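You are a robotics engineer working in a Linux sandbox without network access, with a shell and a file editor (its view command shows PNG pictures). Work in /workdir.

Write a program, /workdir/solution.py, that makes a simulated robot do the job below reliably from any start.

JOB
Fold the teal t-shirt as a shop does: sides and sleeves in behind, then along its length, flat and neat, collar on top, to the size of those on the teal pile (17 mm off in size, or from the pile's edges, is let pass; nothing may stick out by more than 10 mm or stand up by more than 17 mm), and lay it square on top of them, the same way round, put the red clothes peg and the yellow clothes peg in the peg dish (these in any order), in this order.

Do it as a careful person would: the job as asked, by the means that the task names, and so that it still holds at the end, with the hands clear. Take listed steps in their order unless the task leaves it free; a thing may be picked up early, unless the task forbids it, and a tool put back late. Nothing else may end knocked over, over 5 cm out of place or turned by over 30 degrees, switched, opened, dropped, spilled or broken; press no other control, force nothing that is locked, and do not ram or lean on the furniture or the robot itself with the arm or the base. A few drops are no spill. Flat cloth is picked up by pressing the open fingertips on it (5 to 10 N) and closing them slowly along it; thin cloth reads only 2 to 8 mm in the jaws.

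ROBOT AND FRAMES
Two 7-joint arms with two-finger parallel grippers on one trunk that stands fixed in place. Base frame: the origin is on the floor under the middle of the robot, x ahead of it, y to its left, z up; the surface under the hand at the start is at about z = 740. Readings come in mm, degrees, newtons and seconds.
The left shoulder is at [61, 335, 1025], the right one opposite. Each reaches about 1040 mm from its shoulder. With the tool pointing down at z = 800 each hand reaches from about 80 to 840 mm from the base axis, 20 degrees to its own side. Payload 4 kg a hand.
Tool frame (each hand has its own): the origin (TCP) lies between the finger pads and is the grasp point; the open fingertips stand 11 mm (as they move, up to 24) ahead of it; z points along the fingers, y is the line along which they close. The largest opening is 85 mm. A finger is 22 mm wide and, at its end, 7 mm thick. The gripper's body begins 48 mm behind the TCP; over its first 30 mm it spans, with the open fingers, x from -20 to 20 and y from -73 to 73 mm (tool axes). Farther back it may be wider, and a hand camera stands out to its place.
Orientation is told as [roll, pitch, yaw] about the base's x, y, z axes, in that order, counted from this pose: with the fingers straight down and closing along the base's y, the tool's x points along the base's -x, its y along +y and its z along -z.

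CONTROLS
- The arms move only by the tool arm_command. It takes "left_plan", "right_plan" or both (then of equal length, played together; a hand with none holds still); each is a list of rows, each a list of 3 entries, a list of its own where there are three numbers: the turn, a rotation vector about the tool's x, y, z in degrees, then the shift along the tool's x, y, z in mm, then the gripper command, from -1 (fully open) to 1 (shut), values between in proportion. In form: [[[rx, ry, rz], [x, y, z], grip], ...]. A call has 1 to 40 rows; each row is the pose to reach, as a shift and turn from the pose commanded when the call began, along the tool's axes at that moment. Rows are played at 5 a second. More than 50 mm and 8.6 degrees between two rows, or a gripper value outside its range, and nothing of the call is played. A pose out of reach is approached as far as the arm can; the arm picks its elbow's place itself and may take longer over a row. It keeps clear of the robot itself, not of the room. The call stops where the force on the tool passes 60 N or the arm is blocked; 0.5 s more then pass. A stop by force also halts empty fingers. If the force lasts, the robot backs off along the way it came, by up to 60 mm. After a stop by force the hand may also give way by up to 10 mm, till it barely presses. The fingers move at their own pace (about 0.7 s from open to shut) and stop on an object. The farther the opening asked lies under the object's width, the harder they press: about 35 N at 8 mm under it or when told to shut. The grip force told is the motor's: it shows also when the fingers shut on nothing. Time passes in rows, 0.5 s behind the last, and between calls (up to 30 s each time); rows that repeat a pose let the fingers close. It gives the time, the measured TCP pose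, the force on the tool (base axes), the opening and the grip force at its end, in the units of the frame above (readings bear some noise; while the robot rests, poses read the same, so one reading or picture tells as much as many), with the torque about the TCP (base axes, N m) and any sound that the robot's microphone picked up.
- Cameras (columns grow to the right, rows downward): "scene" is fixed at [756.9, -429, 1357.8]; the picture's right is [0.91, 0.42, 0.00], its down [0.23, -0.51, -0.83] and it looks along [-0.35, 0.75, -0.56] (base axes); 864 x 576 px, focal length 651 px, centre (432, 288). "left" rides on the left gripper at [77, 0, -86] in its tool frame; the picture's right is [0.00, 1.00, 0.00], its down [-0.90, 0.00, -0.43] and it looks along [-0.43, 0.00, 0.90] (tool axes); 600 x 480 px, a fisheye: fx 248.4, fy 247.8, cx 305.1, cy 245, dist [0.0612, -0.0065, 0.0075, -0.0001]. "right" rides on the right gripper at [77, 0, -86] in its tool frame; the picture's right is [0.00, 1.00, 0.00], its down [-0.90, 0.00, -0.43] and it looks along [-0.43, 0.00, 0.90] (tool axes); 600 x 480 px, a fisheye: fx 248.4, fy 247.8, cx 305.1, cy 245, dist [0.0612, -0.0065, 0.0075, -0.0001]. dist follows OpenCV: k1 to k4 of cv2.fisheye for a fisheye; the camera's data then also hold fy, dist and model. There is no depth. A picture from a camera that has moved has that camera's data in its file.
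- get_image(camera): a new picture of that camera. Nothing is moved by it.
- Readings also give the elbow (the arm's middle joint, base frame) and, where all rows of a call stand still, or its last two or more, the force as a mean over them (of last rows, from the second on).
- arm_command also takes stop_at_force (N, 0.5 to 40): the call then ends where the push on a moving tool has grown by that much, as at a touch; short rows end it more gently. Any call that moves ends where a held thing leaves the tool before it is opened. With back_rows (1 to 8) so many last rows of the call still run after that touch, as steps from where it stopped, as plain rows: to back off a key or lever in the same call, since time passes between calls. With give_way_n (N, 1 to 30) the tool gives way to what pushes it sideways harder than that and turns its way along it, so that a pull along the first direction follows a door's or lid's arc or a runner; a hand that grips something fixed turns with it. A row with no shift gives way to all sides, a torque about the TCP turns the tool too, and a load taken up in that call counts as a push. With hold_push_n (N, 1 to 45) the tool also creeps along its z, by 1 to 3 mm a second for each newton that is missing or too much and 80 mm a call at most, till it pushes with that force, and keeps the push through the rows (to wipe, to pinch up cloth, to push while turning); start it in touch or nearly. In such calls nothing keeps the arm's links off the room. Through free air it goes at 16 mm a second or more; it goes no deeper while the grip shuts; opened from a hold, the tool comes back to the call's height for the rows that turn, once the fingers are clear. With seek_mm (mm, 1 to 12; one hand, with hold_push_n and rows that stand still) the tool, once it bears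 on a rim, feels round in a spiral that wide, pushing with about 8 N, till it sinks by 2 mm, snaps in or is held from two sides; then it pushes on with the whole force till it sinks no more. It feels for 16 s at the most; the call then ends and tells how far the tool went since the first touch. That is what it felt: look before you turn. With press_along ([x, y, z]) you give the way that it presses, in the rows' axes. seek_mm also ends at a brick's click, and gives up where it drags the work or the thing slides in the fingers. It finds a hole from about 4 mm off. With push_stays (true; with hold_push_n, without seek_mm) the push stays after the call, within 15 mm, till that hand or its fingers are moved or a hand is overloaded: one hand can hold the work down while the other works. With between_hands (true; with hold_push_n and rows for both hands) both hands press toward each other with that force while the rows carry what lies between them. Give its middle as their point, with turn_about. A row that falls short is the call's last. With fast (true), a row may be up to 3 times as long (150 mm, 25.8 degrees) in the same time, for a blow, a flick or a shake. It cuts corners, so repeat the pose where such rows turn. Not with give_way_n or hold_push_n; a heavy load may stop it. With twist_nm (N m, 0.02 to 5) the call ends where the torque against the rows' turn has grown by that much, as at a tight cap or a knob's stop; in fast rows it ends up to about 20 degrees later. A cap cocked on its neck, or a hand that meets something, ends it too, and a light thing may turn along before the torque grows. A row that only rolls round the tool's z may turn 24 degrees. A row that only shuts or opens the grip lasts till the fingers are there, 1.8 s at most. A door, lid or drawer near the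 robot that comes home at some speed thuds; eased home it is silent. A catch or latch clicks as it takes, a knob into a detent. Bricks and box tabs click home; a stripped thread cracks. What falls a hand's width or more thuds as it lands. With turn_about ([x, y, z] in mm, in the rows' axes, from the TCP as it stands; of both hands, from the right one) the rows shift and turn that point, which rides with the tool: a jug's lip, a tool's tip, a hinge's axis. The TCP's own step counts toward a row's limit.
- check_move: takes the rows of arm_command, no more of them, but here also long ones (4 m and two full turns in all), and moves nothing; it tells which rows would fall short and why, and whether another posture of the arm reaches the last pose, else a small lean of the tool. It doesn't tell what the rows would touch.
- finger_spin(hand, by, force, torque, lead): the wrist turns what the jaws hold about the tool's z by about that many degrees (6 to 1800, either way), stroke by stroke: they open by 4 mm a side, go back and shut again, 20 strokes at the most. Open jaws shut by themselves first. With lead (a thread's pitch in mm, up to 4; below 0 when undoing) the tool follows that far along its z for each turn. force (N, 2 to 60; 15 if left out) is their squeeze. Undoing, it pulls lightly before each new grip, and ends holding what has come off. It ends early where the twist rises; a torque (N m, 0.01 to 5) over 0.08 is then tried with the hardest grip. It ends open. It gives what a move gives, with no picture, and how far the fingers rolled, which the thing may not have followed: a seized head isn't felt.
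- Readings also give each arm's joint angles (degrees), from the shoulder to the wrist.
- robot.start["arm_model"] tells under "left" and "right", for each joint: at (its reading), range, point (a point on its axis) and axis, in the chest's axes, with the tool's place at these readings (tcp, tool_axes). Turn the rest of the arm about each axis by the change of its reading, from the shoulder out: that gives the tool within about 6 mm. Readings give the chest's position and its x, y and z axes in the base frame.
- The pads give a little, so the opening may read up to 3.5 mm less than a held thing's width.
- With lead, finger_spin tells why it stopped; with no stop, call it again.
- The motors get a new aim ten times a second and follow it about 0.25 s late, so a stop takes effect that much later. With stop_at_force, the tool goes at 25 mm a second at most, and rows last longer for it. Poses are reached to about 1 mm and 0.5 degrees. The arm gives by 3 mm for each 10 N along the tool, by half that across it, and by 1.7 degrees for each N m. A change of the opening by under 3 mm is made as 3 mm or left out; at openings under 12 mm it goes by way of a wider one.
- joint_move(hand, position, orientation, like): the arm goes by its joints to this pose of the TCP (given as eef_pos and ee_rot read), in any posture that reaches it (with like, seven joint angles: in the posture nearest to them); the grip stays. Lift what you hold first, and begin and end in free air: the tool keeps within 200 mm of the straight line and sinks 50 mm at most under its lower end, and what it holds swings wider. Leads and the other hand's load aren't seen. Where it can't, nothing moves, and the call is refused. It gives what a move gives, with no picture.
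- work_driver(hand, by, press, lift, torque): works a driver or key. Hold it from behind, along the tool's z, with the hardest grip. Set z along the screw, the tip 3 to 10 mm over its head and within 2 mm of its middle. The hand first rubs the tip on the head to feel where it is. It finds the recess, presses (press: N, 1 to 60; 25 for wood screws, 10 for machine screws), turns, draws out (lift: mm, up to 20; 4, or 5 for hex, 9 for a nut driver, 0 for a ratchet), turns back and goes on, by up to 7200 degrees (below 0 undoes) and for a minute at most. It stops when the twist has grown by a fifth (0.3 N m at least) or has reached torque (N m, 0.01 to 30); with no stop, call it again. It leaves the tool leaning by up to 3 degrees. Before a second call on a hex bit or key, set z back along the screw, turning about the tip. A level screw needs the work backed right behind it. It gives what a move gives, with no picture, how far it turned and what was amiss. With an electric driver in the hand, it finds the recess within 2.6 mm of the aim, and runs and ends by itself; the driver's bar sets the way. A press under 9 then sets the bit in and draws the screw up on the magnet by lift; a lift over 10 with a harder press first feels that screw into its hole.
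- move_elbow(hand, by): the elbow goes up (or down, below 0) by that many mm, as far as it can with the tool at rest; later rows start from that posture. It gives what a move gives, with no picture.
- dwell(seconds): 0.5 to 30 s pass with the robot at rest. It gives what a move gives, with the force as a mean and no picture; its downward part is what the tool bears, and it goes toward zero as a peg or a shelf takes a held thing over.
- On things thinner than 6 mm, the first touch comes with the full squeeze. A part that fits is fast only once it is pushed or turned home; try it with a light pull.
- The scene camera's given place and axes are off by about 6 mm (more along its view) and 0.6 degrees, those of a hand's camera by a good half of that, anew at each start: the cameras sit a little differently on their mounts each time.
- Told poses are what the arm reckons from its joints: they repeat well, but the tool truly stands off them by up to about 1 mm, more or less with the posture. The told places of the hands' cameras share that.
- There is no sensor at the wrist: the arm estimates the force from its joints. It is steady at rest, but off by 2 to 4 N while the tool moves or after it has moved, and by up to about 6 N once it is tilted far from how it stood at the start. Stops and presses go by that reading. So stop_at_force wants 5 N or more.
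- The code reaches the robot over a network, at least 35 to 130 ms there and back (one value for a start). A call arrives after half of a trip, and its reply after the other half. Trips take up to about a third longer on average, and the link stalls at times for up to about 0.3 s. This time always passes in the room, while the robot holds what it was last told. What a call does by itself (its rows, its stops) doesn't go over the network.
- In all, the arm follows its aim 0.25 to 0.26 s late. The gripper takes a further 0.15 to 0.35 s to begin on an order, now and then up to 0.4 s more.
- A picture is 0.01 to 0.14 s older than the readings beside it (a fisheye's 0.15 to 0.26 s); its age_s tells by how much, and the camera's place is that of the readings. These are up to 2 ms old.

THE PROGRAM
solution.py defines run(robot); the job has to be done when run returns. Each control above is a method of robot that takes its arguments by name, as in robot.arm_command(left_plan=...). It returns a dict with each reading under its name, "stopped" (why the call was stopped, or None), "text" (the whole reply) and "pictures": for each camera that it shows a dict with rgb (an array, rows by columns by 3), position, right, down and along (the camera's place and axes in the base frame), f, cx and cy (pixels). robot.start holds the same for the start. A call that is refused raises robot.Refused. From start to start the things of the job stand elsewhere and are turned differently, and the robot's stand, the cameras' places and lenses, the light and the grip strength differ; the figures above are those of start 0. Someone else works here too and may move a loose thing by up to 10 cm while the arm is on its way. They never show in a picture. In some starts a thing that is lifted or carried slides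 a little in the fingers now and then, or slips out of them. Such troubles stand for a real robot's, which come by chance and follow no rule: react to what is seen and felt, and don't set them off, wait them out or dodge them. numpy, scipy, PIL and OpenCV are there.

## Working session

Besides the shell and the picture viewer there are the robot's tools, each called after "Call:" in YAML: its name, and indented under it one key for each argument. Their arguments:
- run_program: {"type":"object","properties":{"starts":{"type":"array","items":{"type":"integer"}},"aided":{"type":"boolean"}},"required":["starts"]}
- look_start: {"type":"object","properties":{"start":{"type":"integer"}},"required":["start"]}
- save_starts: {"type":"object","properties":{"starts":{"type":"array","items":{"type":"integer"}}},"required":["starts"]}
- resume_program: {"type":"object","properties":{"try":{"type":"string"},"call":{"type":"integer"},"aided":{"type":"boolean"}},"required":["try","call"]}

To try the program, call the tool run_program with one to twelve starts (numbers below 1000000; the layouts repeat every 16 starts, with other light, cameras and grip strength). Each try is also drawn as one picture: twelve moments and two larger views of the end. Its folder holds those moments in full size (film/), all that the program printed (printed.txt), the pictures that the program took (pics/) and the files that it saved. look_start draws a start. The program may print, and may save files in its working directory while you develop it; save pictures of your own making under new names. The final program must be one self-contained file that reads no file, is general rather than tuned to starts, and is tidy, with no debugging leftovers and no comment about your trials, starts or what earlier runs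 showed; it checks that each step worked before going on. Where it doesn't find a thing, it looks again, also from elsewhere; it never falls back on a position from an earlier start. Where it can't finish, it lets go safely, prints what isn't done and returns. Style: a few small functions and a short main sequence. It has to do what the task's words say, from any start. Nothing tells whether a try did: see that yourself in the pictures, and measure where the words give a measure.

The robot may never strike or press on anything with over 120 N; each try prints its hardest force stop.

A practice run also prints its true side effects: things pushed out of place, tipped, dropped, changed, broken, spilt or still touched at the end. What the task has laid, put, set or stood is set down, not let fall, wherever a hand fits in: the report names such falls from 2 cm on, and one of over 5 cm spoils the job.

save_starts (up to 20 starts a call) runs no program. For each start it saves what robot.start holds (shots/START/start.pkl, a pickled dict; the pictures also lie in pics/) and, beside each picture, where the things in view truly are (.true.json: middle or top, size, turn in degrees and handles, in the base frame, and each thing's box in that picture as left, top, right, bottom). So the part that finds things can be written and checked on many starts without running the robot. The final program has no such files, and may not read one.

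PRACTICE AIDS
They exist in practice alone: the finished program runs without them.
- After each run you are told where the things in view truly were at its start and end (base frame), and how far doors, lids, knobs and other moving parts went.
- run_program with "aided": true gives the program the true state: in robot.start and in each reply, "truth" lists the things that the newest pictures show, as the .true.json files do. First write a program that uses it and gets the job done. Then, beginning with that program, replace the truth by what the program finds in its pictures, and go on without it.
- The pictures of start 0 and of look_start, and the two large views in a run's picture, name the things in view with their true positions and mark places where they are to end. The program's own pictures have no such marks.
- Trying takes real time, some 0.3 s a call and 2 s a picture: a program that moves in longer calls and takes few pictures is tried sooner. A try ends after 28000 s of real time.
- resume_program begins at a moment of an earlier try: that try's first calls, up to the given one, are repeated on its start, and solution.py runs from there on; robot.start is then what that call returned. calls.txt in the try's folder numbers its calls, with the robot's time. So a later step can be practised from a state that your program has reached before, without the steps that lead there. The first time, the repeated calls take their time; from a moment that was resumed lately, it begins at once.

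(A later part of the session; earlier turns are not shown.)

View /workdir/runs/002_start1/pics/000_scene.png

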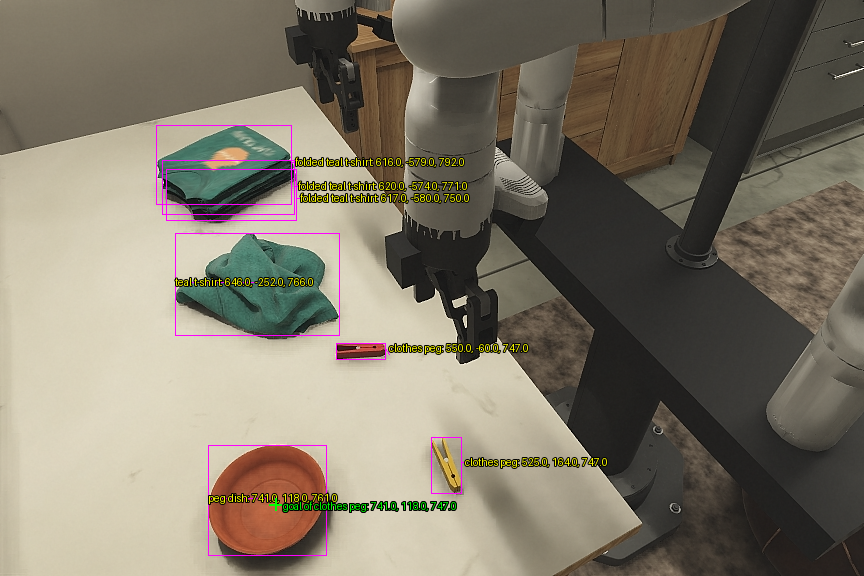

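```bash
mkdir -p /workdir/dev; cd /workdir; cat > dev/cam.py <<'EOF'
import numpy as np, cv2, json, pickle
def project(pic, P):
    P=np.asarray(P,float)
    d=P-np.asarray(pic['position'])
    x,y,z=d@np.asarray(pic['right']),d@np.asarray(pic['down']),d@np.asarray(pic['along'])
    if 'dist' in pic:
        r=np.hypot(x,y)+1e-9; t=np.arctan2(r,z); k=pic['dist']; t2=t*t
        s=t*(1+t2*(k[0]+t2*(k[1]+t2*(k[2]+t2*k[3]))))/r
        return np.stack([pic['cx']+pic['f']*s*x, pic['cy']+pic['fy']*s*y],-1)
    z=np.maximum(z,1e-6)
    return np.stack([pic['cx']+pic['f']*x/z, pic['cy']+pic['f']*y/z],-1)
def load(path):
    p=json.load(open(path.replace('.png','.json')))
    p['rgb']=cv2.imread(path)[...,::-1].copy()
    return p
def ortho(pic,z=740,x0=1100,x1=100,y0=800,y1=-900,res=2.0):
    # up = +x, left = +y
    xs=np.arange(x0,x1,-res); ys=np.arange(y0,y1,-res)
    X,Y=np.meshgrid(xs,ys,indexing='ij')
    uv=project(pic,np.stack([X,Y,np.full_like(X,z)],-1)).astype(np.float32)
    return cv2.remap(pic['rgb'],uv[...,0],uv[...,1],cv2.INTER_CUBIC)
EOF
python3 -c "
import sys; sys.path.insert(0,'dev')
from cam import *
ims=[]
for i in [0,1,5,7,8,9]:
    p=load(f'shots/{i}/pics/000_right.png'); o=ortho(p)[...,::-1].copy()
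    for x in range(200,1100,100): cv2.line(o,(0,(1100-x)//2),(12,(1100-x)//2),(0,0,255),1); cv2.putText(o,str(x),(14,(1100-x)//2+4),0,0.4,(0,0,255))
    for y in range(-800,800,100): cv2.line(o,((800-y)//2,0),((800-y)//2,12),(0,0,255),1); cv2.putText(o,str(y),((800-y)//2-12,24),0,0.4,(0,0,255))
    ims.append(o)
cv2.imwrite('pics/ortho.png',np.vstack([np.hstack(ims[r*2:r*2+2]) for r in range(3)]))
"
```

```text
(no output)
```

View /workdir/pics/ortho.png

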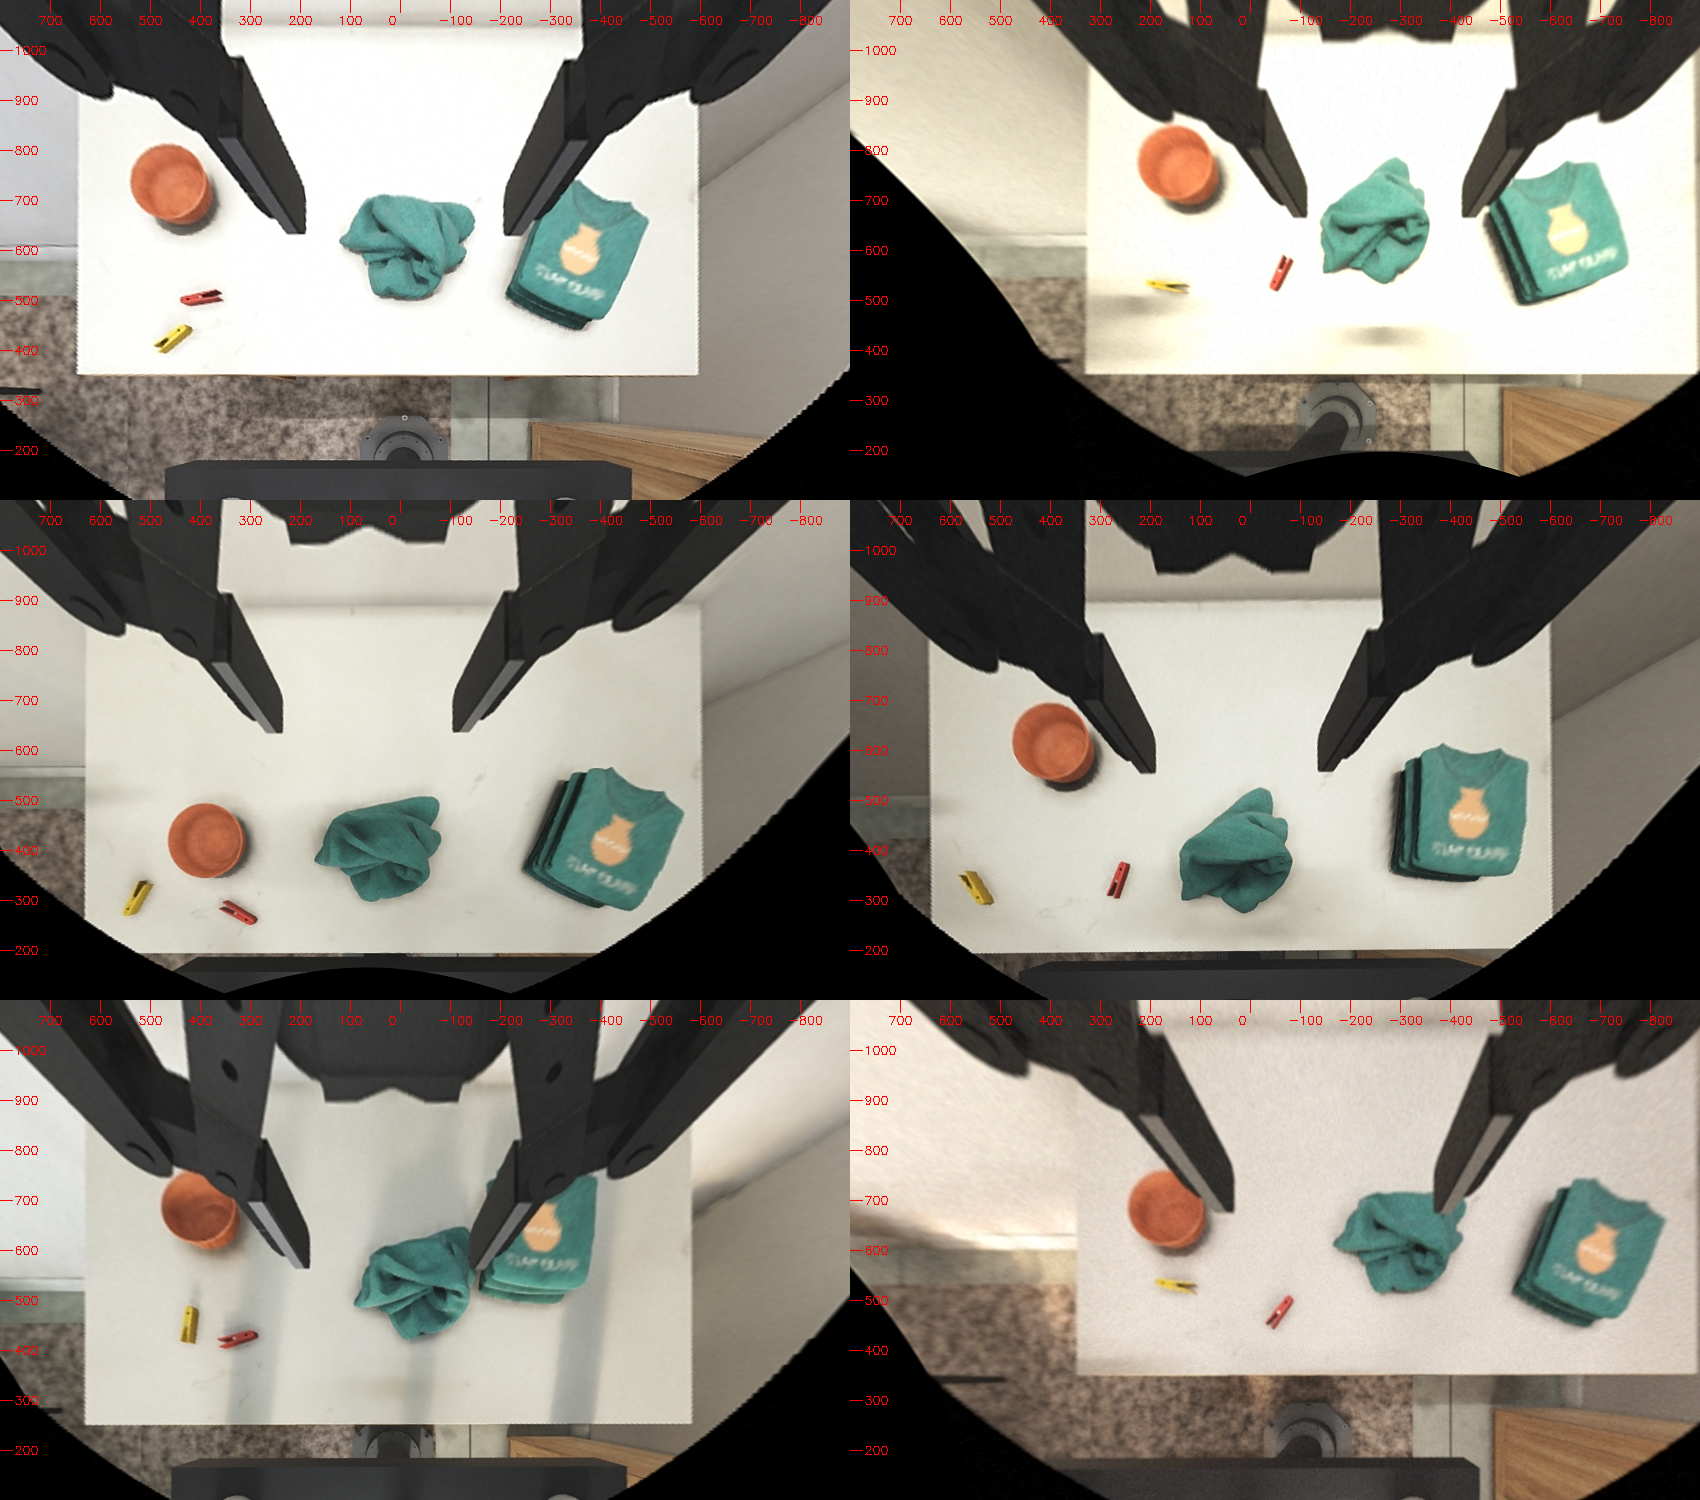

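```bash
cd /workdir; cat > dev/base.py <<'EOF'
import time
import numpy as np
import cv2
from scipy.spatial.transform import Rotation as Rot

HANDS = ("left", "right")
DOWN = np.diag([-1.0, 1.0, -1.0])


def tool(yaw=0.0, pitch=0.0, roll=0.0):
    return Rot.from_euler("xyz", [roll, pitch, yaw], degrees=True).as_matrix() @ DOWN


def grip_for(width):
    return float(np.clip(1 - width / 42.5, -1, 1))


class Arms:
    def __init__(self, robot):
        self.robot = robot
        self.last = robot.start
        self.pose = {h: self.measured(h) for h in HANDS}
        self.grip = {h: (1.0 if self.last[h + "_grip_width"] < 12 else grip_for(self.last[h + "_grip_width"])) for h in HANDS}

    def measured(self, h):
        r, p, y = self.last[h + "_ee_rot"]
        return np.array(self.last[h + "_eef_pos"], float), tool(y, p, r)

    def play(self, paths, **opts):
        n = max(len(p) for p in paths.values())
        paths = {h: p + [p[-1]] * (n - len(p)) for h, p in paths.items()}
        for i in range(0, n, 40):
            plans = {}
            for h, path in paths.items():
                p0, R0 = self.pose[h]
                plans[h + "_plan"] = [[Rot.from_matrix(R0.T @ R).as_rotvec(degrees=True).tolist(),
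                                       (R0.T @ (p - p0)).tolist(), float(g)] for p, R, g in path[i:i + 40]]
            t0 = time.time(); c0 = self.last["clock"]
            self.last = self.robot.arm_command(**plans, **opts)
            for h, path in paths.items():
                p, R, g = path[min(i + 39, n - 1)]
                pm, Rm = self.measured(h)
                err = np.linalg.norm(pm - p)
                self.pose[h] = (pm, Rm) if self.last["stopped"] or err > 6 or "hold_push_n" in opts else (p, R)
                self.grip[h] = g
                print("  %.1f" % self.last["clock"], h, "rows", len(plans[h + "_plan"]), "at", pm, "err %.1f" % err, "F", self.last[h + "_force"], "w", self.last[h + "_grip_width"], self.last["stopped"] or "", "real %.1f" % (time.time() - t0))
            if self.last["stopped"]:
                break
        return self.last

    def go(self, step=45.0, turn=8.0, **kw):
        """kw: left/right = list of waypoints (p, R, grip); None keeps the former."""
        ways = {h: kw.pop(h) for h in HANDS if h in kw}
        ways = {h: (w if isinstance(w, list) else [w]) for h, w in ways.items()}
        now = {h: (*self.pose[h], self.grip[h]) for h in ways}
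        paths = {h: [] for h in ways}
        for k in range(max(len(w) for w in ways.values())):
            legs, n = {}, 1
            for h, w in ways.items():
                to = (tuple(w[k]) + (None, None))[:3] if k < len(w) else (None,) * 3
                to = tuple(a if b is None else np.asarray(b, float) for a, b in zip(now[h], to))
                rv = Rot.from_matrix(to[1] @ now[h][1].T).as_rotvec(degrees=True)
                n = max(n, int(np.ceil(max(np.linalg.norm(to[0] - now[h][0]) / step, np.linalg.norm(rv) / turn))))
                legs[h] = (now[h], to, rv)
                now[h] = to
            for h, (a, b, rv) in legs.items():
                for t in np.arange(1, n + 1) / n:
                    paths[h].append((a[0] + t * (b[0] - a[0]), Rot.from_rotvec(rv * t, degrees=True).as_matrix() @ a[1], a[2] + t * (b[2] - a[2])))
        return self.play(paths, **kw)

    def shot(self, cam):
        t0 = time.time()
        r = self.robot.get_image(camera=cam)
        print("  shot", cam, "real %.1f" % (time.time() - t0))
        self.truth = r.get("truth")
        return r["pictures"][cam]


def shirt_truth(r):
    t = r.get("truth") or []
    if isinstance(t, dict):
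        t = t.get("things", [])
    for x in t:
        if x["name"] == "teal t-shirt":
            return x
EOF
cat > dev/e1.py <<'EOF'

def run(robot):
    A = Arms(robot)
    print(robot.start.get("truth"))
    s = shirt_truth(robot.start)
    c = np.array(s["centre"]); n = np.array(s["neck"])
    r = A.go(right=([c[0] + 20, c[1], 930], tool(0, 20)), left=([450, 400, 1000], tool(0)))
    print(r["text"]); print(r["pictures"].keys())
    A.shot("right")
    A.go(right=([450, -350, 1000], tool(0)), left=([n[0] - 5, n[1] - 5, 850], tool(70)))
    A.shot("left")
    r = A.go(left=([n[0] - 5, n[1] - 5, 765], None, grip_for(50)))
    r = A.go(left=([n[0] - 5, n[1] - 5, 745],), stop_at_force=6, step=5)
    print(r["text"])
    p, R = A.pose["left"]
    r = A.play({"left": [(p, R, g) for g in np.linspace(grip_for(50), 1, 8)]}, hold_push_n=7)
    print(r["text"])
    A.shot("left")
    A.go(left=[([p[0], p[1], 900],), ([550, 0, 1300], tool(0))])
    A.shot("scene")
    A.go(right=([450, -450, 1000], tool(90, -55)))
    A.shot("right")
    print(A.truth)
EOF
cat dev/base.py dev/e1.py > solution.py
```

```text
(no output)
```

Call:
run_program:
  starts: [0]
  aided: true

```text
start 0: the program crashed; ended at 9 s after 7 calls; force stops 0; side effects: none; picture: runs/003_start0/film.png
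truly, at the start (base frame, mm): teal t-shirt middle [601.0, -22.0, 766.0], its own corners (two of the hem, then the upper outer ends) [[615.0, -34.0, 741.0], [604.0, 31.0, 741.0], [597.0, 73.0, 745.0], [636.0, -114.0, 741.0]], the middle of its top edge [642.0, 86.0, 741.0], 24% lying open; clothes peg middle [497.0, 387.0, 747.0], turned -79.0 degrees; dish top [694.0, 419.0, 747.0], turned -52.0 degrees; clothes peg middle [419.0, 441.0, 747.0], turned 128.0 degrees
truly, at the end (base frame, mm): teal t-shirt middle [601.0, -22.0, 766.0], its own corners (two of the hem, then the upper outer ends) [[615.0, -34.0, 741.0], [604.0, 31.0, 741.0], [597.0, 73.0, 745.0], [636.0, -114.0, 741.0]], the middle of its top edge [642.0, 86.0, 741.0], 24% lying open; clothes peg middle [497.0, 387.0, 747.0], turned -79.0 degrees; dish top [694.0, 419.0, 747.0], turned -52.0 degrees; clothes peg middle [419.0, 441.0, 747.0], turned 128.0 degrees; folded teal t-shirt middle [571.0, -325.0, 792.0], turned -113.0 degrees; folded teal t-shirt middle [576.0, -321.0, 771.0], turned -112.0 degrees; folded teal t-shirt middle [568.0, -323.0, 750.0], turned -115.0 degrees; peg dish middle [694.0, 419.0, 761.0], turned -52.0 degrees
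.0], 'size': [72.0, 17.0, 15.0], 'yaw': 128.0, 'tilt': 0, 'foot_top_z': [740.0, 755.0]}]
  2.7 left rows 7 at [ 449.9  400.5 1000. ] err 0.5 F [0.5, 2.9, -0.8] w 85.2  real 2.0
  2.7 right rows 7 at [593.4 -21.2 947.7] err 32.8 F [-2.8, 1.0, 2.5] w 85.2  real 2.0
clock: 2.7
left_eef_pos: [449.9, 400.5, 1000.0]
left_ee_rot: [0.1, 0.1, 0.0]
left_force: [0.5, 2.9, -0.8]
left_wrist_torque: [-0.45, 0.13, 0.09]
left_grip_width: 85.2
left_finger_force: 0.0
left_joint angles: [15.4, 15.9, 33.3, 99.0, -9.2, 68.1, -159.6]
left_elbow: [176.0, 305.1, 1429.0]
right_eef_pos: [593.4, -21.2, 947.7]
right_ee_rot: [0.2, 17.8, 0.0]
right_force: [-2.8, 1.0, 2.5]
right_wrist_torque: [-0.14, -0.57, 0.0]
right_grip_width: 85.2
right_finger_force: 0.0
right_joint angles: [25.3, 68.9, -10.5, 9.5, 0.9, 117.3, 149.9]
right_elbow: [417.1, -168.1, 1176.9]
right hand out of reach, approached as far as the arm can: row 7 (row 7: joint 6 at its end (1 is at the shoulder); short by 33.0 mm and 2.0 degrees)
left joints allow a turn about the tool's z of: [360.0, -70.0]
right joints allow a turn about the tool's z of: [330.0, -20.0]
chest position: [-0.0, -0.1, 1024.9]
chest axes: [[1.0, 0.0, 0.0], [0.0, 1.0, 0.0], [0.0, 0.0, 1.0]]
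dict_keys([])
  shot right real 1.1
  6.3 left rows 9 at [553.7 222.6 915.5] err 176.9 F [0.9, 2.3, -0.4] w 85.2  real 2.5
  6.3 right rows 9 at [ 497.8 -240.4  982.3] err 120.9 F [-2.7, 0.6, 0.3] w 85.2  real 2.5
  shot left real 1.3
  7.7 left rows 5 at [553.6 219.8 913.8] err 219.9 F [-0.8, 2.6, -1.7] w 78.5  real 1.4
  9.2 left rows 40 at [554.  216.8 910.6] err 194.8 F [-0.3, 2.6, -1.5] w 50.5  real 1.2
Traceback (most recent call last):
  File "solution.py", line 98, in run
    r = A.go(left=([n[0] - 5, n[1] - 5, 745],), stop_at_force=6, step=5)
  File "solution.py", line 69, in go
    return self.play(paths, **kw)
           ~~~~~~~~~^^^^^^^^^^^^^
  File "solution.py", line 39, in play
    self.last = self.robot.arm_command(**plans, **opts)
                ~~~~~~~~~~~~~~~~~~~~~~^^^^^^^^^^^^^^^^^
Refused: row 1 steps farther than a row can; nothing moved
```

```bash
cd /workdir; ls -R runs/003_start0 | head -50; cat runs/003_start0/calls.txt | cut -c1-600
```

```text
runs/003_start0:
calls.txt
film
film.png
pics
printed.txt
solution.py

runs/003_start0/film:
00_0s.png
01_0s.png
02_0s.png
03_6s.png
04_6s.png
05_6s.png
06_6s.png
07_6s.png
08_6s.png
09_9s.png
10_9s.png
11_9s.png

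runs/003_start0/pics:
000_left.json
000_left.png
000_right.json
000_right.png
000_scene.json
000_scene.png
002_right.json
002_right.png
005_left.json
005_left.png
1 2.7 s arm_command
2 2.8 s get_image
3 6.3 s arm_command
4 6.4 s get_image
5 7.7 s arm_command
6 9.2 s arm_command
```

View /workdir/runs/003_start0/film.png

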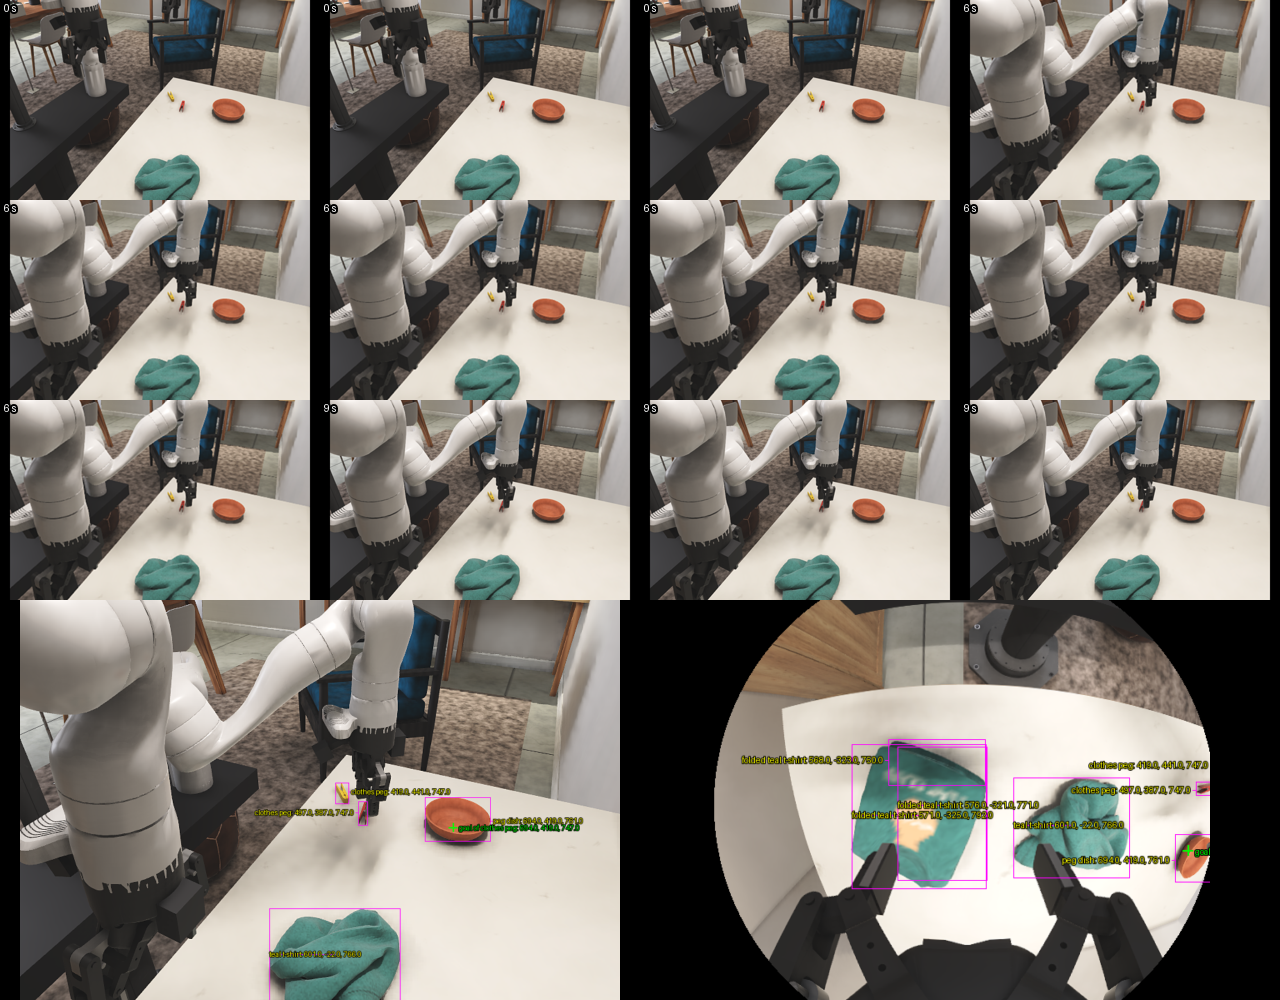

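```bash
cd /workdir; cat > dev/base.py <<'EOF'
import time
import numpy as np
import cv2
from scipy.spatial.transform import Rotation as Rot

HANDS = ("left", "right")
DOWN = np.diag([-1.0, 1.0, -1.0])
X, Y, Z, YAW, LX, LY, GAP = range(7)


def axes(s):
    """Tool axes of a hand state; (LX, LY) is the lean of the fingers toward base x and y."""
    return Rot.from_rotvec([s[LY], -s[LX], 0], degrees=True).as_matrix() @ Rot.from_euler("z", s[YAW], degrees=True).as_matrix() @ DOWN


class Arms:
    def __init__(self, robot):
        self.robot = robot
        self.last = robot.start
        self.state = {}
        for h in HANDS:
            j7 = self.last[h + "_joint angles"][6]
            self.state[h] = self.measured(h, 180 - j7)
            self.state[h][GAP] = 0 if self.last[h + "_grip_width"] < 12 else self.last[h + "_grip_width"]
            print(h, j7, self.state[h])

    def measured(self, h, yaw_near):
        R = Rot.from_euler("xyz", self.last[h + "_ee_rot"], degrees=True).as_matrix() @ DOWN
        z = R[:, 2]
        lean = z[:2] / max(np.hypot(*z[:2]), 1e-9) * np.degrees(np.arccos(np.clip(-z[2], -1, 1)))
        flat = Rot.from_rotvec([-lean[1], lean[0], 0], degrees=True).as_matrix() @ R @ DOWN
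        yaw = np.degrees(np.arctan2(flat[1, 0], flat[0, 0]))
        yaw = yaw_near + (yaw - yaw_near + 180) % 360 - 180
        return np.array([*self.last[h + "_eef_pos"], yaw, *lean, self.last[h + "_grip_width"]])

    def play(self, paths, **opts):
        n = max(len(p) for p in paths.values())
        paths = {h: list(p) + [p[-1]] * (n - len(p)) for h, p in paths.items()}
        for i in range(0, n, 40):
            plans = {}
            for h, path in paths.items():
                p0, R0 = self.state[h][:3], axes(self.state[h])
                plans[h + "_plan"] = [[Rot.from_matrix(R0.T @ axes(s)).as_rotvec(degrees=True).tolist(),
                                       (R0.T @ (s[:3] - p0)).tolist(), float(np.clip(1 - s[GAP] / 42.5, -1, 1))] for s in path[i:i + 40]]
            t0 = time.time()
            self.last = self.robot.arm_command(**plans, **opts)
            bad = False
            for h, path in paths.items():
                s = path[min(i + 39, n - 1)].copy()
                m = self.measured(h, s[YAW])
                err = np.linalg.norm(m[:3] - s[:3])
                off = self.last["stopped"] or err > 6 or abs(m[YAW] - s[YAW]) > 4
                bad = bad or off
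                if off or "hold_push_n" in opts:
                    s[:GAP] = m[:GAP]
                self.state[h] = s
                print("  %.1f" % self.last["clock"], h, "rows", len(plans[h + "_plan"]), "at", m.round(1).tolist(), "err %.1f" % err, "F", self.last[h + "_force"], "j", np.round(self.last[h + "_joint angles"]).astype(int).tolist(), "real %.1f" % (time.time() - t0))
            for line in self.last["text"].split("\n"):
                if not line.startswith(("clock", "left_", "right_", "chest")) and "joints allow" not in line:
                    print("     >", line)
            if bad:
                break
        return self.last

    def go(self, step=45.0, turn=8.0, hold=0, **kw):
        ways = {h: kw.pop(h) for h in HANDS if h in kw}
        ways = {h: (w if isinstance(w, list) else [w]) for h, w in ways.items()}
        now = {h: self.state[h].copy() for h in ways}
        paths = {h: [] for h in ways}
        for k in range(max(len(w) for w in ways.values())):
            to, n = {}, 1
            for h, w in ways.items():
                to[h] = now[h].copy()
                for key, v in (w[k] if k < len(w) else {}).items():
                    to[h][{"xy": slice(0, 2), "p": slice(0, 3), "x": X, "y": Y, "z": Z, "yaw": YAW, "lean": slice(LX, GAP), "gap": GAP}[key]] = v
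                d = to[h] - now[h]
                n = max(n, int(np.ceil(max(np.linalg.norm(d[:3]) / step, (abs(d[YAW]) + np.hypot(d[LX], d[LY])) / turn))))
            for h in ways:
                paths[h] += [now[h] + (to[h] - now[h]) * t for t in np.arange(1, n + 1) / n]
            now = to
        for h in ways:
            paths[h] += [paths[h][-1]] * hold
        return self.play(paths, **kw)

    def shot(self, cam):
        t0 = time.time()
        r = self.robot.get_image(camera=cam)
        print("  shot", cam, "real %.1f" % (time.time() - t0))
        self.truth = r.get("truth")
        return r["pictures"][cam]


def shirt_truth(t):
    if isinstance(t, dict):
        t = t.get("truth") or []
    for x in t:
        if x["name"] == "teal t-shirt":
            return x
EOF
cat > dev/e1.py <<'EOF'

def run(robot):
    A = Arms(robot)
    s = shirt_truth(robot.start)
    c = np.array(s["centre"]); n = np.array(s["neck"])
    r = A.go(right=dict(p=[c[0] - 80, c[1], 900], yaw=180), left=dict(p=[450, 400, 1000], yaw=180), fast=True, turn=20)
    A.shot("right")
    A.go(right=dict(p=[450, -350, 1000]), left=dict(p=[n[0] - 15, n[1] - 5, 850], yaw=180))
    A.shot("left")
    r = A.go(left=dict(z=775, gap=50))
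    r = A.go(left=dict(z=745), stop_at_force=6, step=5)
    print(r["text"])
    s = A.state["left"]
    r = A.play({"left": [np.r_[s[:6], g] for g in np.linspace(50, 0, 8)]}, hold_push_n=7)
    print(r["text"])
    A.shot("left")
    A.go(left=[dict(z=900), dict(p=[550, 50, 1300], lean=[0, -30])])
    A.shot("scene")
    A.go(right=dict(p=[450, -400, 1050], yaw=270, lean=[0, 80]))
    A.shot("right")
    print(A.truth)
EOF
cat dev/base.py dev/e1.py > solution.py
```

```text
(no output)
```

Call:
run_program:
  starts: [0]
  aided: true

```text
start 0: the program ran to its end; ended at 16 s after 12 calls; force stops 0; side effects: none; picture: runs/004_start0/film.png
truly, at the start (base frame, mm): teal t-shirt middle [601.0, -22.0, 766.0], its own corners (two of the hem, then the upper outer ends) [[615.0, -34.0, 741.0], [604.0, 31.0, 741.0], [597.0, 73.0, 745.0], [636.0, -114.0, 741.0]], the middle of its top edge [642.0, 86.0, 741.0], 24% lying open; clothes peg middle [497.0, 387.0, 747.0], turned -79.0 degrees; dish top [694.0, 419.0, 747.0], turned -52.0 degrees; clothes peg middle [419.0, 441.0, 747.0], turned 128.0 degrees
truly, at the end (base frame, mm): teal t-shirt middle [601.0, -22.0, 766.0], its own corners (two of the hem, then the upper outer ends) [[615.0, -34.0, 741.0], [604.0, 31.0, 741.0], [597.0, 73.0, 745.0], [636.0, -114.0, 741.0]], the middle of its top edge [642.0, 86.0, 741.0], 24% lying open; clothes peg middle [497.0, 387.0, 747.0], turned -79.0 degrees; dish top [694.0, 419.0, 747.0], turned -52.0 degrees; clothes peg middle [419.0, 441.0, 747.0], turned 128.0 degrees; folded teal t-shirt middle [571.0, -325.0, 792.0], turned -113.0 degrees; folded teal t-shirt middle [576.0, -321.0, 771.0], turned -112.0 degrees; folded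 teal t-shirt middle [568.0, -323.0, 750.0], turned -115.0 degrees
 -0.04, 0.0]
left_grip_width: 0.0
left_finger_force: 27.8
left_joint angles: [-13.5, 44.2, -24.1, 107.1, 30.0, 35.0, -80.6]
left_elbow: [342.0, 404.1, 1327.8]
right_eef_pos: [444.5, -108.0, 1000.9]
right_ee_rot: [-0.3, -0.3, 87.4]
right_force: [-0.3, -1.1, -1.2]
right_mean force: [-0.32, -1.19, -1.21]
right_wrist_torque: [0.08, -0.02, -0.02]
right_grip_width: 85.2
right_finger_force: 0.0
right_joint angles: [-5.7, 72.1, -118.6, 88.3, 70.9, 117.4, 175.5]
right_elbow: [454.8, -385.0, 1159.2]
left joints allow a turn about the tool's z of: [290.0, -180.0]
chest position: [-0.1, -0.2, 1024.9]
chest axes: [[1.0, 0.0, 0.0001], [0.0, 1.0, 0.0001], [-0.0001, -0.0001, 1.0]]
  shot left real 1.2
  15.2 left rows 15 at [548.2, 55.6, 1288.3, 231.2, 0.0, -29.6, 0.0] err 13.1 F [0.3, 1.0, -3.4] j [11, 41, -39, 8, 2, 118, -88] real 3.8
     > left hand out of reach, approached as far as the arm can: row 15 (row 15: joint 6 at its end (1 is at the shoulder); short by 11.0 mm and 0.0 degrees)
  shot scene real 1.4
  16.3 right rows 33 at [443.6, -108.2, 1001.1, 447.4, 0.3, 0.3, 85.2] err 295.9 F [0.3, -0.6, 1.0] j [-6, 72, -119, 88, 71, 117, 175] real 1.3
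     > right hand out of reach, approached as far as the arm can: row 1 (row 1: joint 6, 7 at its end (1 is at the shoulder); short by 9.0 mm and 6.0 degrees)
  shot right real 1.0
[{'name': 'teal t-shirt', 'centre': [601.0, -22.0, 766.0], 'corners': [[672.0, 68.0, 748.0], [510.0, 52.0, 746.0], [514.0, -72.0, 771.0], [659.0, -142.0, 747.0]], 'top_z': 813.0, 'own_corners': [[615.0, -34.0, 741.0], [604.0, 31.0, 741.0], [597.0, 73.0, 745.0], [636.0, -114.0, 741.0]], 'lies_open': 0.24, 'neck': [642.0, 86.0, 741.0]}, {'name': 'clothes peg', 'centre': [497.0, 387.0, 747.0], 'size': [72.0, 17.0, 15.0], 'yaw': -79.0, 'tilt': 0, 'foot_top_z': [740.0, 755.0]}, {'name': 'dish', 'top': [694.0, 419.0, 747.0], 'size': [68.0, 68.0], 'yaw': -52.0}, {'name': 'clothes peg', 'centre': [419.0, 441.0, 747.0], 'size': [72.0, 17.0, 15.0], 'yaw': 128.0, 'tilt': 0, 'foot_top_z': [740.0, 755.0]}, {'name': 'folded teal t-shirt', 'centre': [571.0, -325.0, 792.0], 'size': [189.0, 229.0, 21.0], 'yaw': -113.0, 'tilt': 0, 'foot_top_z': [782.0, 802.0]}, {'name': 'folded teal t-shirt', 'centre': [576.0, -321.0, 771.0], 'size': [189.0, 229.0, 21.0], 'yaw': -112.0, 'tilt': 0, 'foot_top_z': [758.0, 783.0]}, {'name': 'folded teal t-shirt', 'centre': [568.0, -323.0, 750.0], 'size': [189.0, 229.0, 21.0], 'yaw': -115.0, 'tilt': 0, 'foot_top_z': [738.0, 762.0]}]
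```

```bash
cd /workdir; head -c 2500 runs/004_start0/printed.txt
```

```text
left -147.7 [ 3.8950e+02  4.9160e+02  1.1048e+03  3.6000e+02 -1.0000e-01  0.0000e+00
  8.5200e+01]
right 135.2 [ 375.8  -13.  1100.7    0.     0.     0.    85.2]
  3.3 left rows 9 at [422.5, 441.3, 1046.0, 259.9, 0.0, 0.0, 85.2] err 67.7 F [2.8, 1.1, -0.5] j [-41, 12, -29, 94, 6, 75, -69] real 3.4
  3.3 right rows 9 at [444.5, -18.0, 1001.4, 87.5, 0.2, 0.2, 85.2] err 127.1 F [-2.7, -0.8, 0.0] j [7, 72, -115, 78, 76, 117, 175] real 3.4
     > right hand out of reach, approached as far as the arm can: row 5 (row 5: joint 6, 7 at its end (1 is at the shoulder); short by 17.0 mm and 12.0 degrees)
  shot right real 1.2
  4.8 left rows 11 at [497.7, 310.1, 975.6, 231.1, -0.2, 0.3, 85.2] err 291.5 F [0.1, 2.8, -0.1] j [-22, 26, -36, 92, 16, 68, -69] real 2.1
  4.8 right rows 11 at [444.3, -108.1, 1000.9, 87.4, 0.3, 0.2, 85.2] err 242.0 F [-1.1, -1.1, -2.3] j [-6, 72, -119, 88, 71, 117, 176] real 2.1
     > right hand out of reach, approached as far as the arm can: row 4 (row 4: joint 6, 7 at its end (1 is at the shoulder); short by 31.0 mm and 0.0 degrees)
  shot left real 1.2
  6.4 left rows 5 at [497.3, 308.9, 774.8, 231.0, -0.2, 0.2, 50.5] err 1.3 F [0.0, 2.0, 0.5] j [-14, 43, -26, 107, 30, 37, -80] real 1.5
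  8.0 left rows 6 at [499.1, 307.8, 761.7, 231.0, -0.1, 0.1, 40.8] err 16.9 F [-0.4, 0.4, 3.5] j [-13, 44, -24, 107, 30, 35, -81] real 1.7
     > stopped in row 5 (left hand): the force on the tool changed by as much as was asked; the commanded pose now lies on the row's line, as far along as the tool got
clock: 8.0
left_eef_pos: [499.1, 307.8, 761.7]
left_ee_rot: [-0.1, 0.0, -129.0]
left_force: [-0.4, 0.4, 3.5]
left_wrist_torque: [-0.57, -0.07, -0.14]
left_grip_width: 40.8
left_finger_force: 0.3
left_joint angles: [-13.3, 44.5, -24.2, 106.9, 30.1, 35.2, -80.8]
left_elbow: [343.9, 403.2, 1327.0]
right_eef_pos: [444.5, -108.0, 1000.9]
right_ee_rot: [-0.3, -0.3, 87.4]
right_force: [-0.3, -1.4, -1.2]
right_wrist_torque: [0.11, -0.02, -0.02]
right_grip_width: 85.2
right_finger_force: 0.0
right_joint angles: [-5.7, 72.1, -118.6, 88.3, 70.9, 117.4, 175.5]
right_elbow: [454.8, -385.0, 1159.2]
left joints allow a turn about the tool's z of: [290.0, -180.0]
chest position: [-0.1, -0.2, 1024.9]
chest axes: [[1.0, 0.0, 0.0001], [0.0, 1.0, 0.0001], [-0.0001, -0.0001, 1.0]]
stopped in row 5 (left hand): the force on the tool changed by as much as was asked; the commanded pose now lies on the row's line, as far along as the tool got
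  11.2 left rows 8 at [498.7, 309.0, 
```

```bash
cd /workdir; python3 - <<'EOF'
s=open('dev/base.py').read()
s=s.replace("""self.state[h] = self.measured(h, 180 - j7)""","""p = self.last[h + "_eef_pos"]
            side = 1 if h == "left" else -1
            self.state[h] = self.measured(h, 180 - side * j7 + np.degrees(np.arctan2(p[1] - 335 * side, p[0] - 60)))""")
s=s.replace("            print(h, j7, self.state[h])\n","")
open('dev/base.py','w').write(s)
s=open('dev/e1.py').read()
s=s.replace('    print(r["text"])\n','').replace("print(A.truth)","print(shirt_truth(A.truth))").replace("p=[550, 50, 1300], lean=[0, -30]","p=[500, 50, 1300], lean=[25, -20]").replace("A.go(right=dict(p=[450, -400, 1050], yaw=270, lean=[0, 80]))","A.go(right=dict(p=[450, -350, 1050], yaw=270, lean=[0, 60]))")
open('dev/e1.py','w').write(s)
EOF
cat dev/base.py dev/e1.py > solution.py
```

```text
(no output)
```

Call:
run_program:
  starts: [0]
  aided: true

```text
start 0: the program ran to its end; ended at 25 s after 12 calls; force stops 0; side effects: sh tee is still touched; picture: runs/005_start0/film.png
truly, at the start (base frame, mm): teal t-shirt middle [601.0, -22.0, 766.0], its own corners (two of the hem, then the upper outer ends) [[615.0, -34.0, 741.0], [604.0, 31.0, 741.0], [597.0, 73.0, 745.0], [636.0, -114.0, 741.0]], the middle of its top edge [642.0, 86.0, 741.0], 24% lying open; clothes peg middle [497.0, 387.0, 747.0], turned -79.0 degrees; dish top [694.0, 419.0, 747.0], turned -52.0 degrees; clothes peg middle [419.0, 441.0, 747.0], turned 128.0 degrees
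truly, at the end (base frame, mm): teal t-shirt middle [528.0, 40.0, 1119.0], its own corners (two of the hem, then the upper outer ends) [[547.0, 12.0, 915.0], [532.0, 76.0, 926.0], [487.0, 82.0, 1110.0], [603.0, 68.0, 1083.0]], the middle of its top edge [525.0, 54.0, 1273.0], 10% lying open; clothes peg middle [497.0, 387.0, 747.0], turned -79.0 degrees; dish top [694.0, 419.0, 747.0], turned -52.0 degrees; clothes peg middle [419.0, 441.0, 747.0], turned 128.0 degrees; folded teal t-shirt middle [571.0, -325.0, 792.0], turned -113.0 degrees; folded teal t-shirt middle [576.0, -321.0, 771.0], turned -112.0 degrees; folded teal t-shirt middle [568.0, -323.0, 750.0], turned -115.0 degrees
  3.2 left rows 9 at [449.8, 400.9, 999.5, 179.8, -0.0, -0.2, 85.2] err 1.0 F [3.2, 1.2, -0.4] j [-56, 29, -68, 97, 28, 74, -18] real 4.0
  3.2 right rows 9 at [520.8, -22.0, 899.9, 179.9, -0.2, -0.1, 85.2] err 0.2 F [-2.1, -1.2, -0.2] j [66, 56, 72, 77, -53, 83, 2] real 4.0
  shot right real 1.2
  5.7 left rows 9 at [627.7, 81.7, 850.0, 180.1, -0.2, 0.1, 85.2] err 1.0 F [1.1, 2.3, -1.6] j [5, 60, -47, 60, 42, 75, -46] real 2.8
  5.7 right rows 9 at [449.7, -350.1, 999.9, 180.0, -0.0, 0.3, 85.2] err 0.3 F [-2.5, 0.3, -0.6] j [51, 32, 84, 101, -33, 78, 40] real 2.8
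  shot left real 1.4
  7.2 left rows 2 at [627.4, 81.8, 774.8, 180.1, 0.0, 0.0, 50.5] err 0.9 F [-0.6, 1.7, -1.5] j [5, 66, -45, 64, 45, 67, -49] real 7.8
  8.7 left rows 6 at [627.5, 80.9, 766.6, 180.0, -0.0, -0.1, 46.8] err 21.6 F [0.6, 0.8, 1.2] j [5, 66, -45, 64, 45, 66, -49] real 12.3
     > stopped in row 4 (left hand): the force on the tool changed by as much as was asked; the commanded pose now lies on the row's line, as far along as the tool got
  17.2 left rows 8 at [628.2, 77.6, 767.6, 180.1, 0.3, -0.3, 7.2] err 3.5 F [1.5, -1.2, 7.4] j [6, 66, -44, 64, 44, 66, -49] real 79.8
  shot left real 2.7
  20.5 left rows 13 at [502.2, 51.6, 1294.2, 180.3, 24.8, -19.5, 4.0] err 6.4 F [1.4, 0.4, -3.3] j [-11, 18, -67, 57, 23, 83, -46] real 23.2
  shot scene real 1.7
  24.9 right rows 19 at [449.8, -350.4, 1049.6, 269.8, 0.2, 60.2, 85.2] err 0.6 F [-1.5, -1.1, 0.0] j [-22, 33, 23, 93, -51, 106, 145] real 25.3
  shot right real 1.8
{'name': 'teal t-shirt', 'centre': [528.0, 40.0, 1119.0], 'corners': [[605.0, 32.0, 1079.0], [554.0, 101.0, 1016.0], [468.0, 43.0, 1115.0], [507.0, -43.0, 954.0]], 'top_z': 1303.0, 'own_corners': [[547.0, 12.0, 915.0], [532.0, 76.0, 925.0], [487.0, 82.0, 1110.0], [603.0, 68.0, 1083.0]], 'lies_open': 0.1, 'neck': [525.0, 54.0, 1273.0]}
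```

```bash
cd /workdir; ls runs/005_start0/pics; cat > dev/mont.py <<'EOF'
import sys,cv2,numpy as np
def mont(files,out,w=600,cols=3):
    ims=[]
    for f in files:
        im=cv2.imread(f) if isinstance(f,str) else f
        h=int(w*0.8)
        s=min(w/im.shape[1],h/im.shape[0]); im=cv2.resize(im,None,fx=s,fy=s,interpolation=cv2.INTER_AREA if s<1 else cv2.INTER_CUBIC)
        c=np.zeros((h,w,3),np.uint8); c[:im.shape[0],:im.shape[1]]=im[:h,:w]
        if isinstance(f,str): cv2.putText(c,f.split('/')[1][:14]+' '+f.split('/')[-1][:-4],(4,14),0,0.5,(255,0,255),1)
        ims.append(c)
    while len(ims)%cols: ims.append(np.zeros_like(ims[0]))
    cv2.imwrite(out,np.vstack([np.hstack(ims[i:i+cols]) for i in range(0,len(ims),cols)]))
if __name__=='__main__':
    mont(sys.argv[3:],'pics/m.png',int(sys.argv[1]),int(sys.argv[2]))
EOF
python3 dev/mont.py 750 2 $(ls runs/005_start0/pics/*.png | grep -v 000_ | grep -v scene)
```

```text
000_left.json
000_left.png
000_right.json
000_right.png
000_scene.json
000_scene.png
002_right.json
002_right.png
005_left.json
005_left.png
010_left.json
010_left.png
012_scene.json
012_scene.png
014_right.json
014_right.png
```

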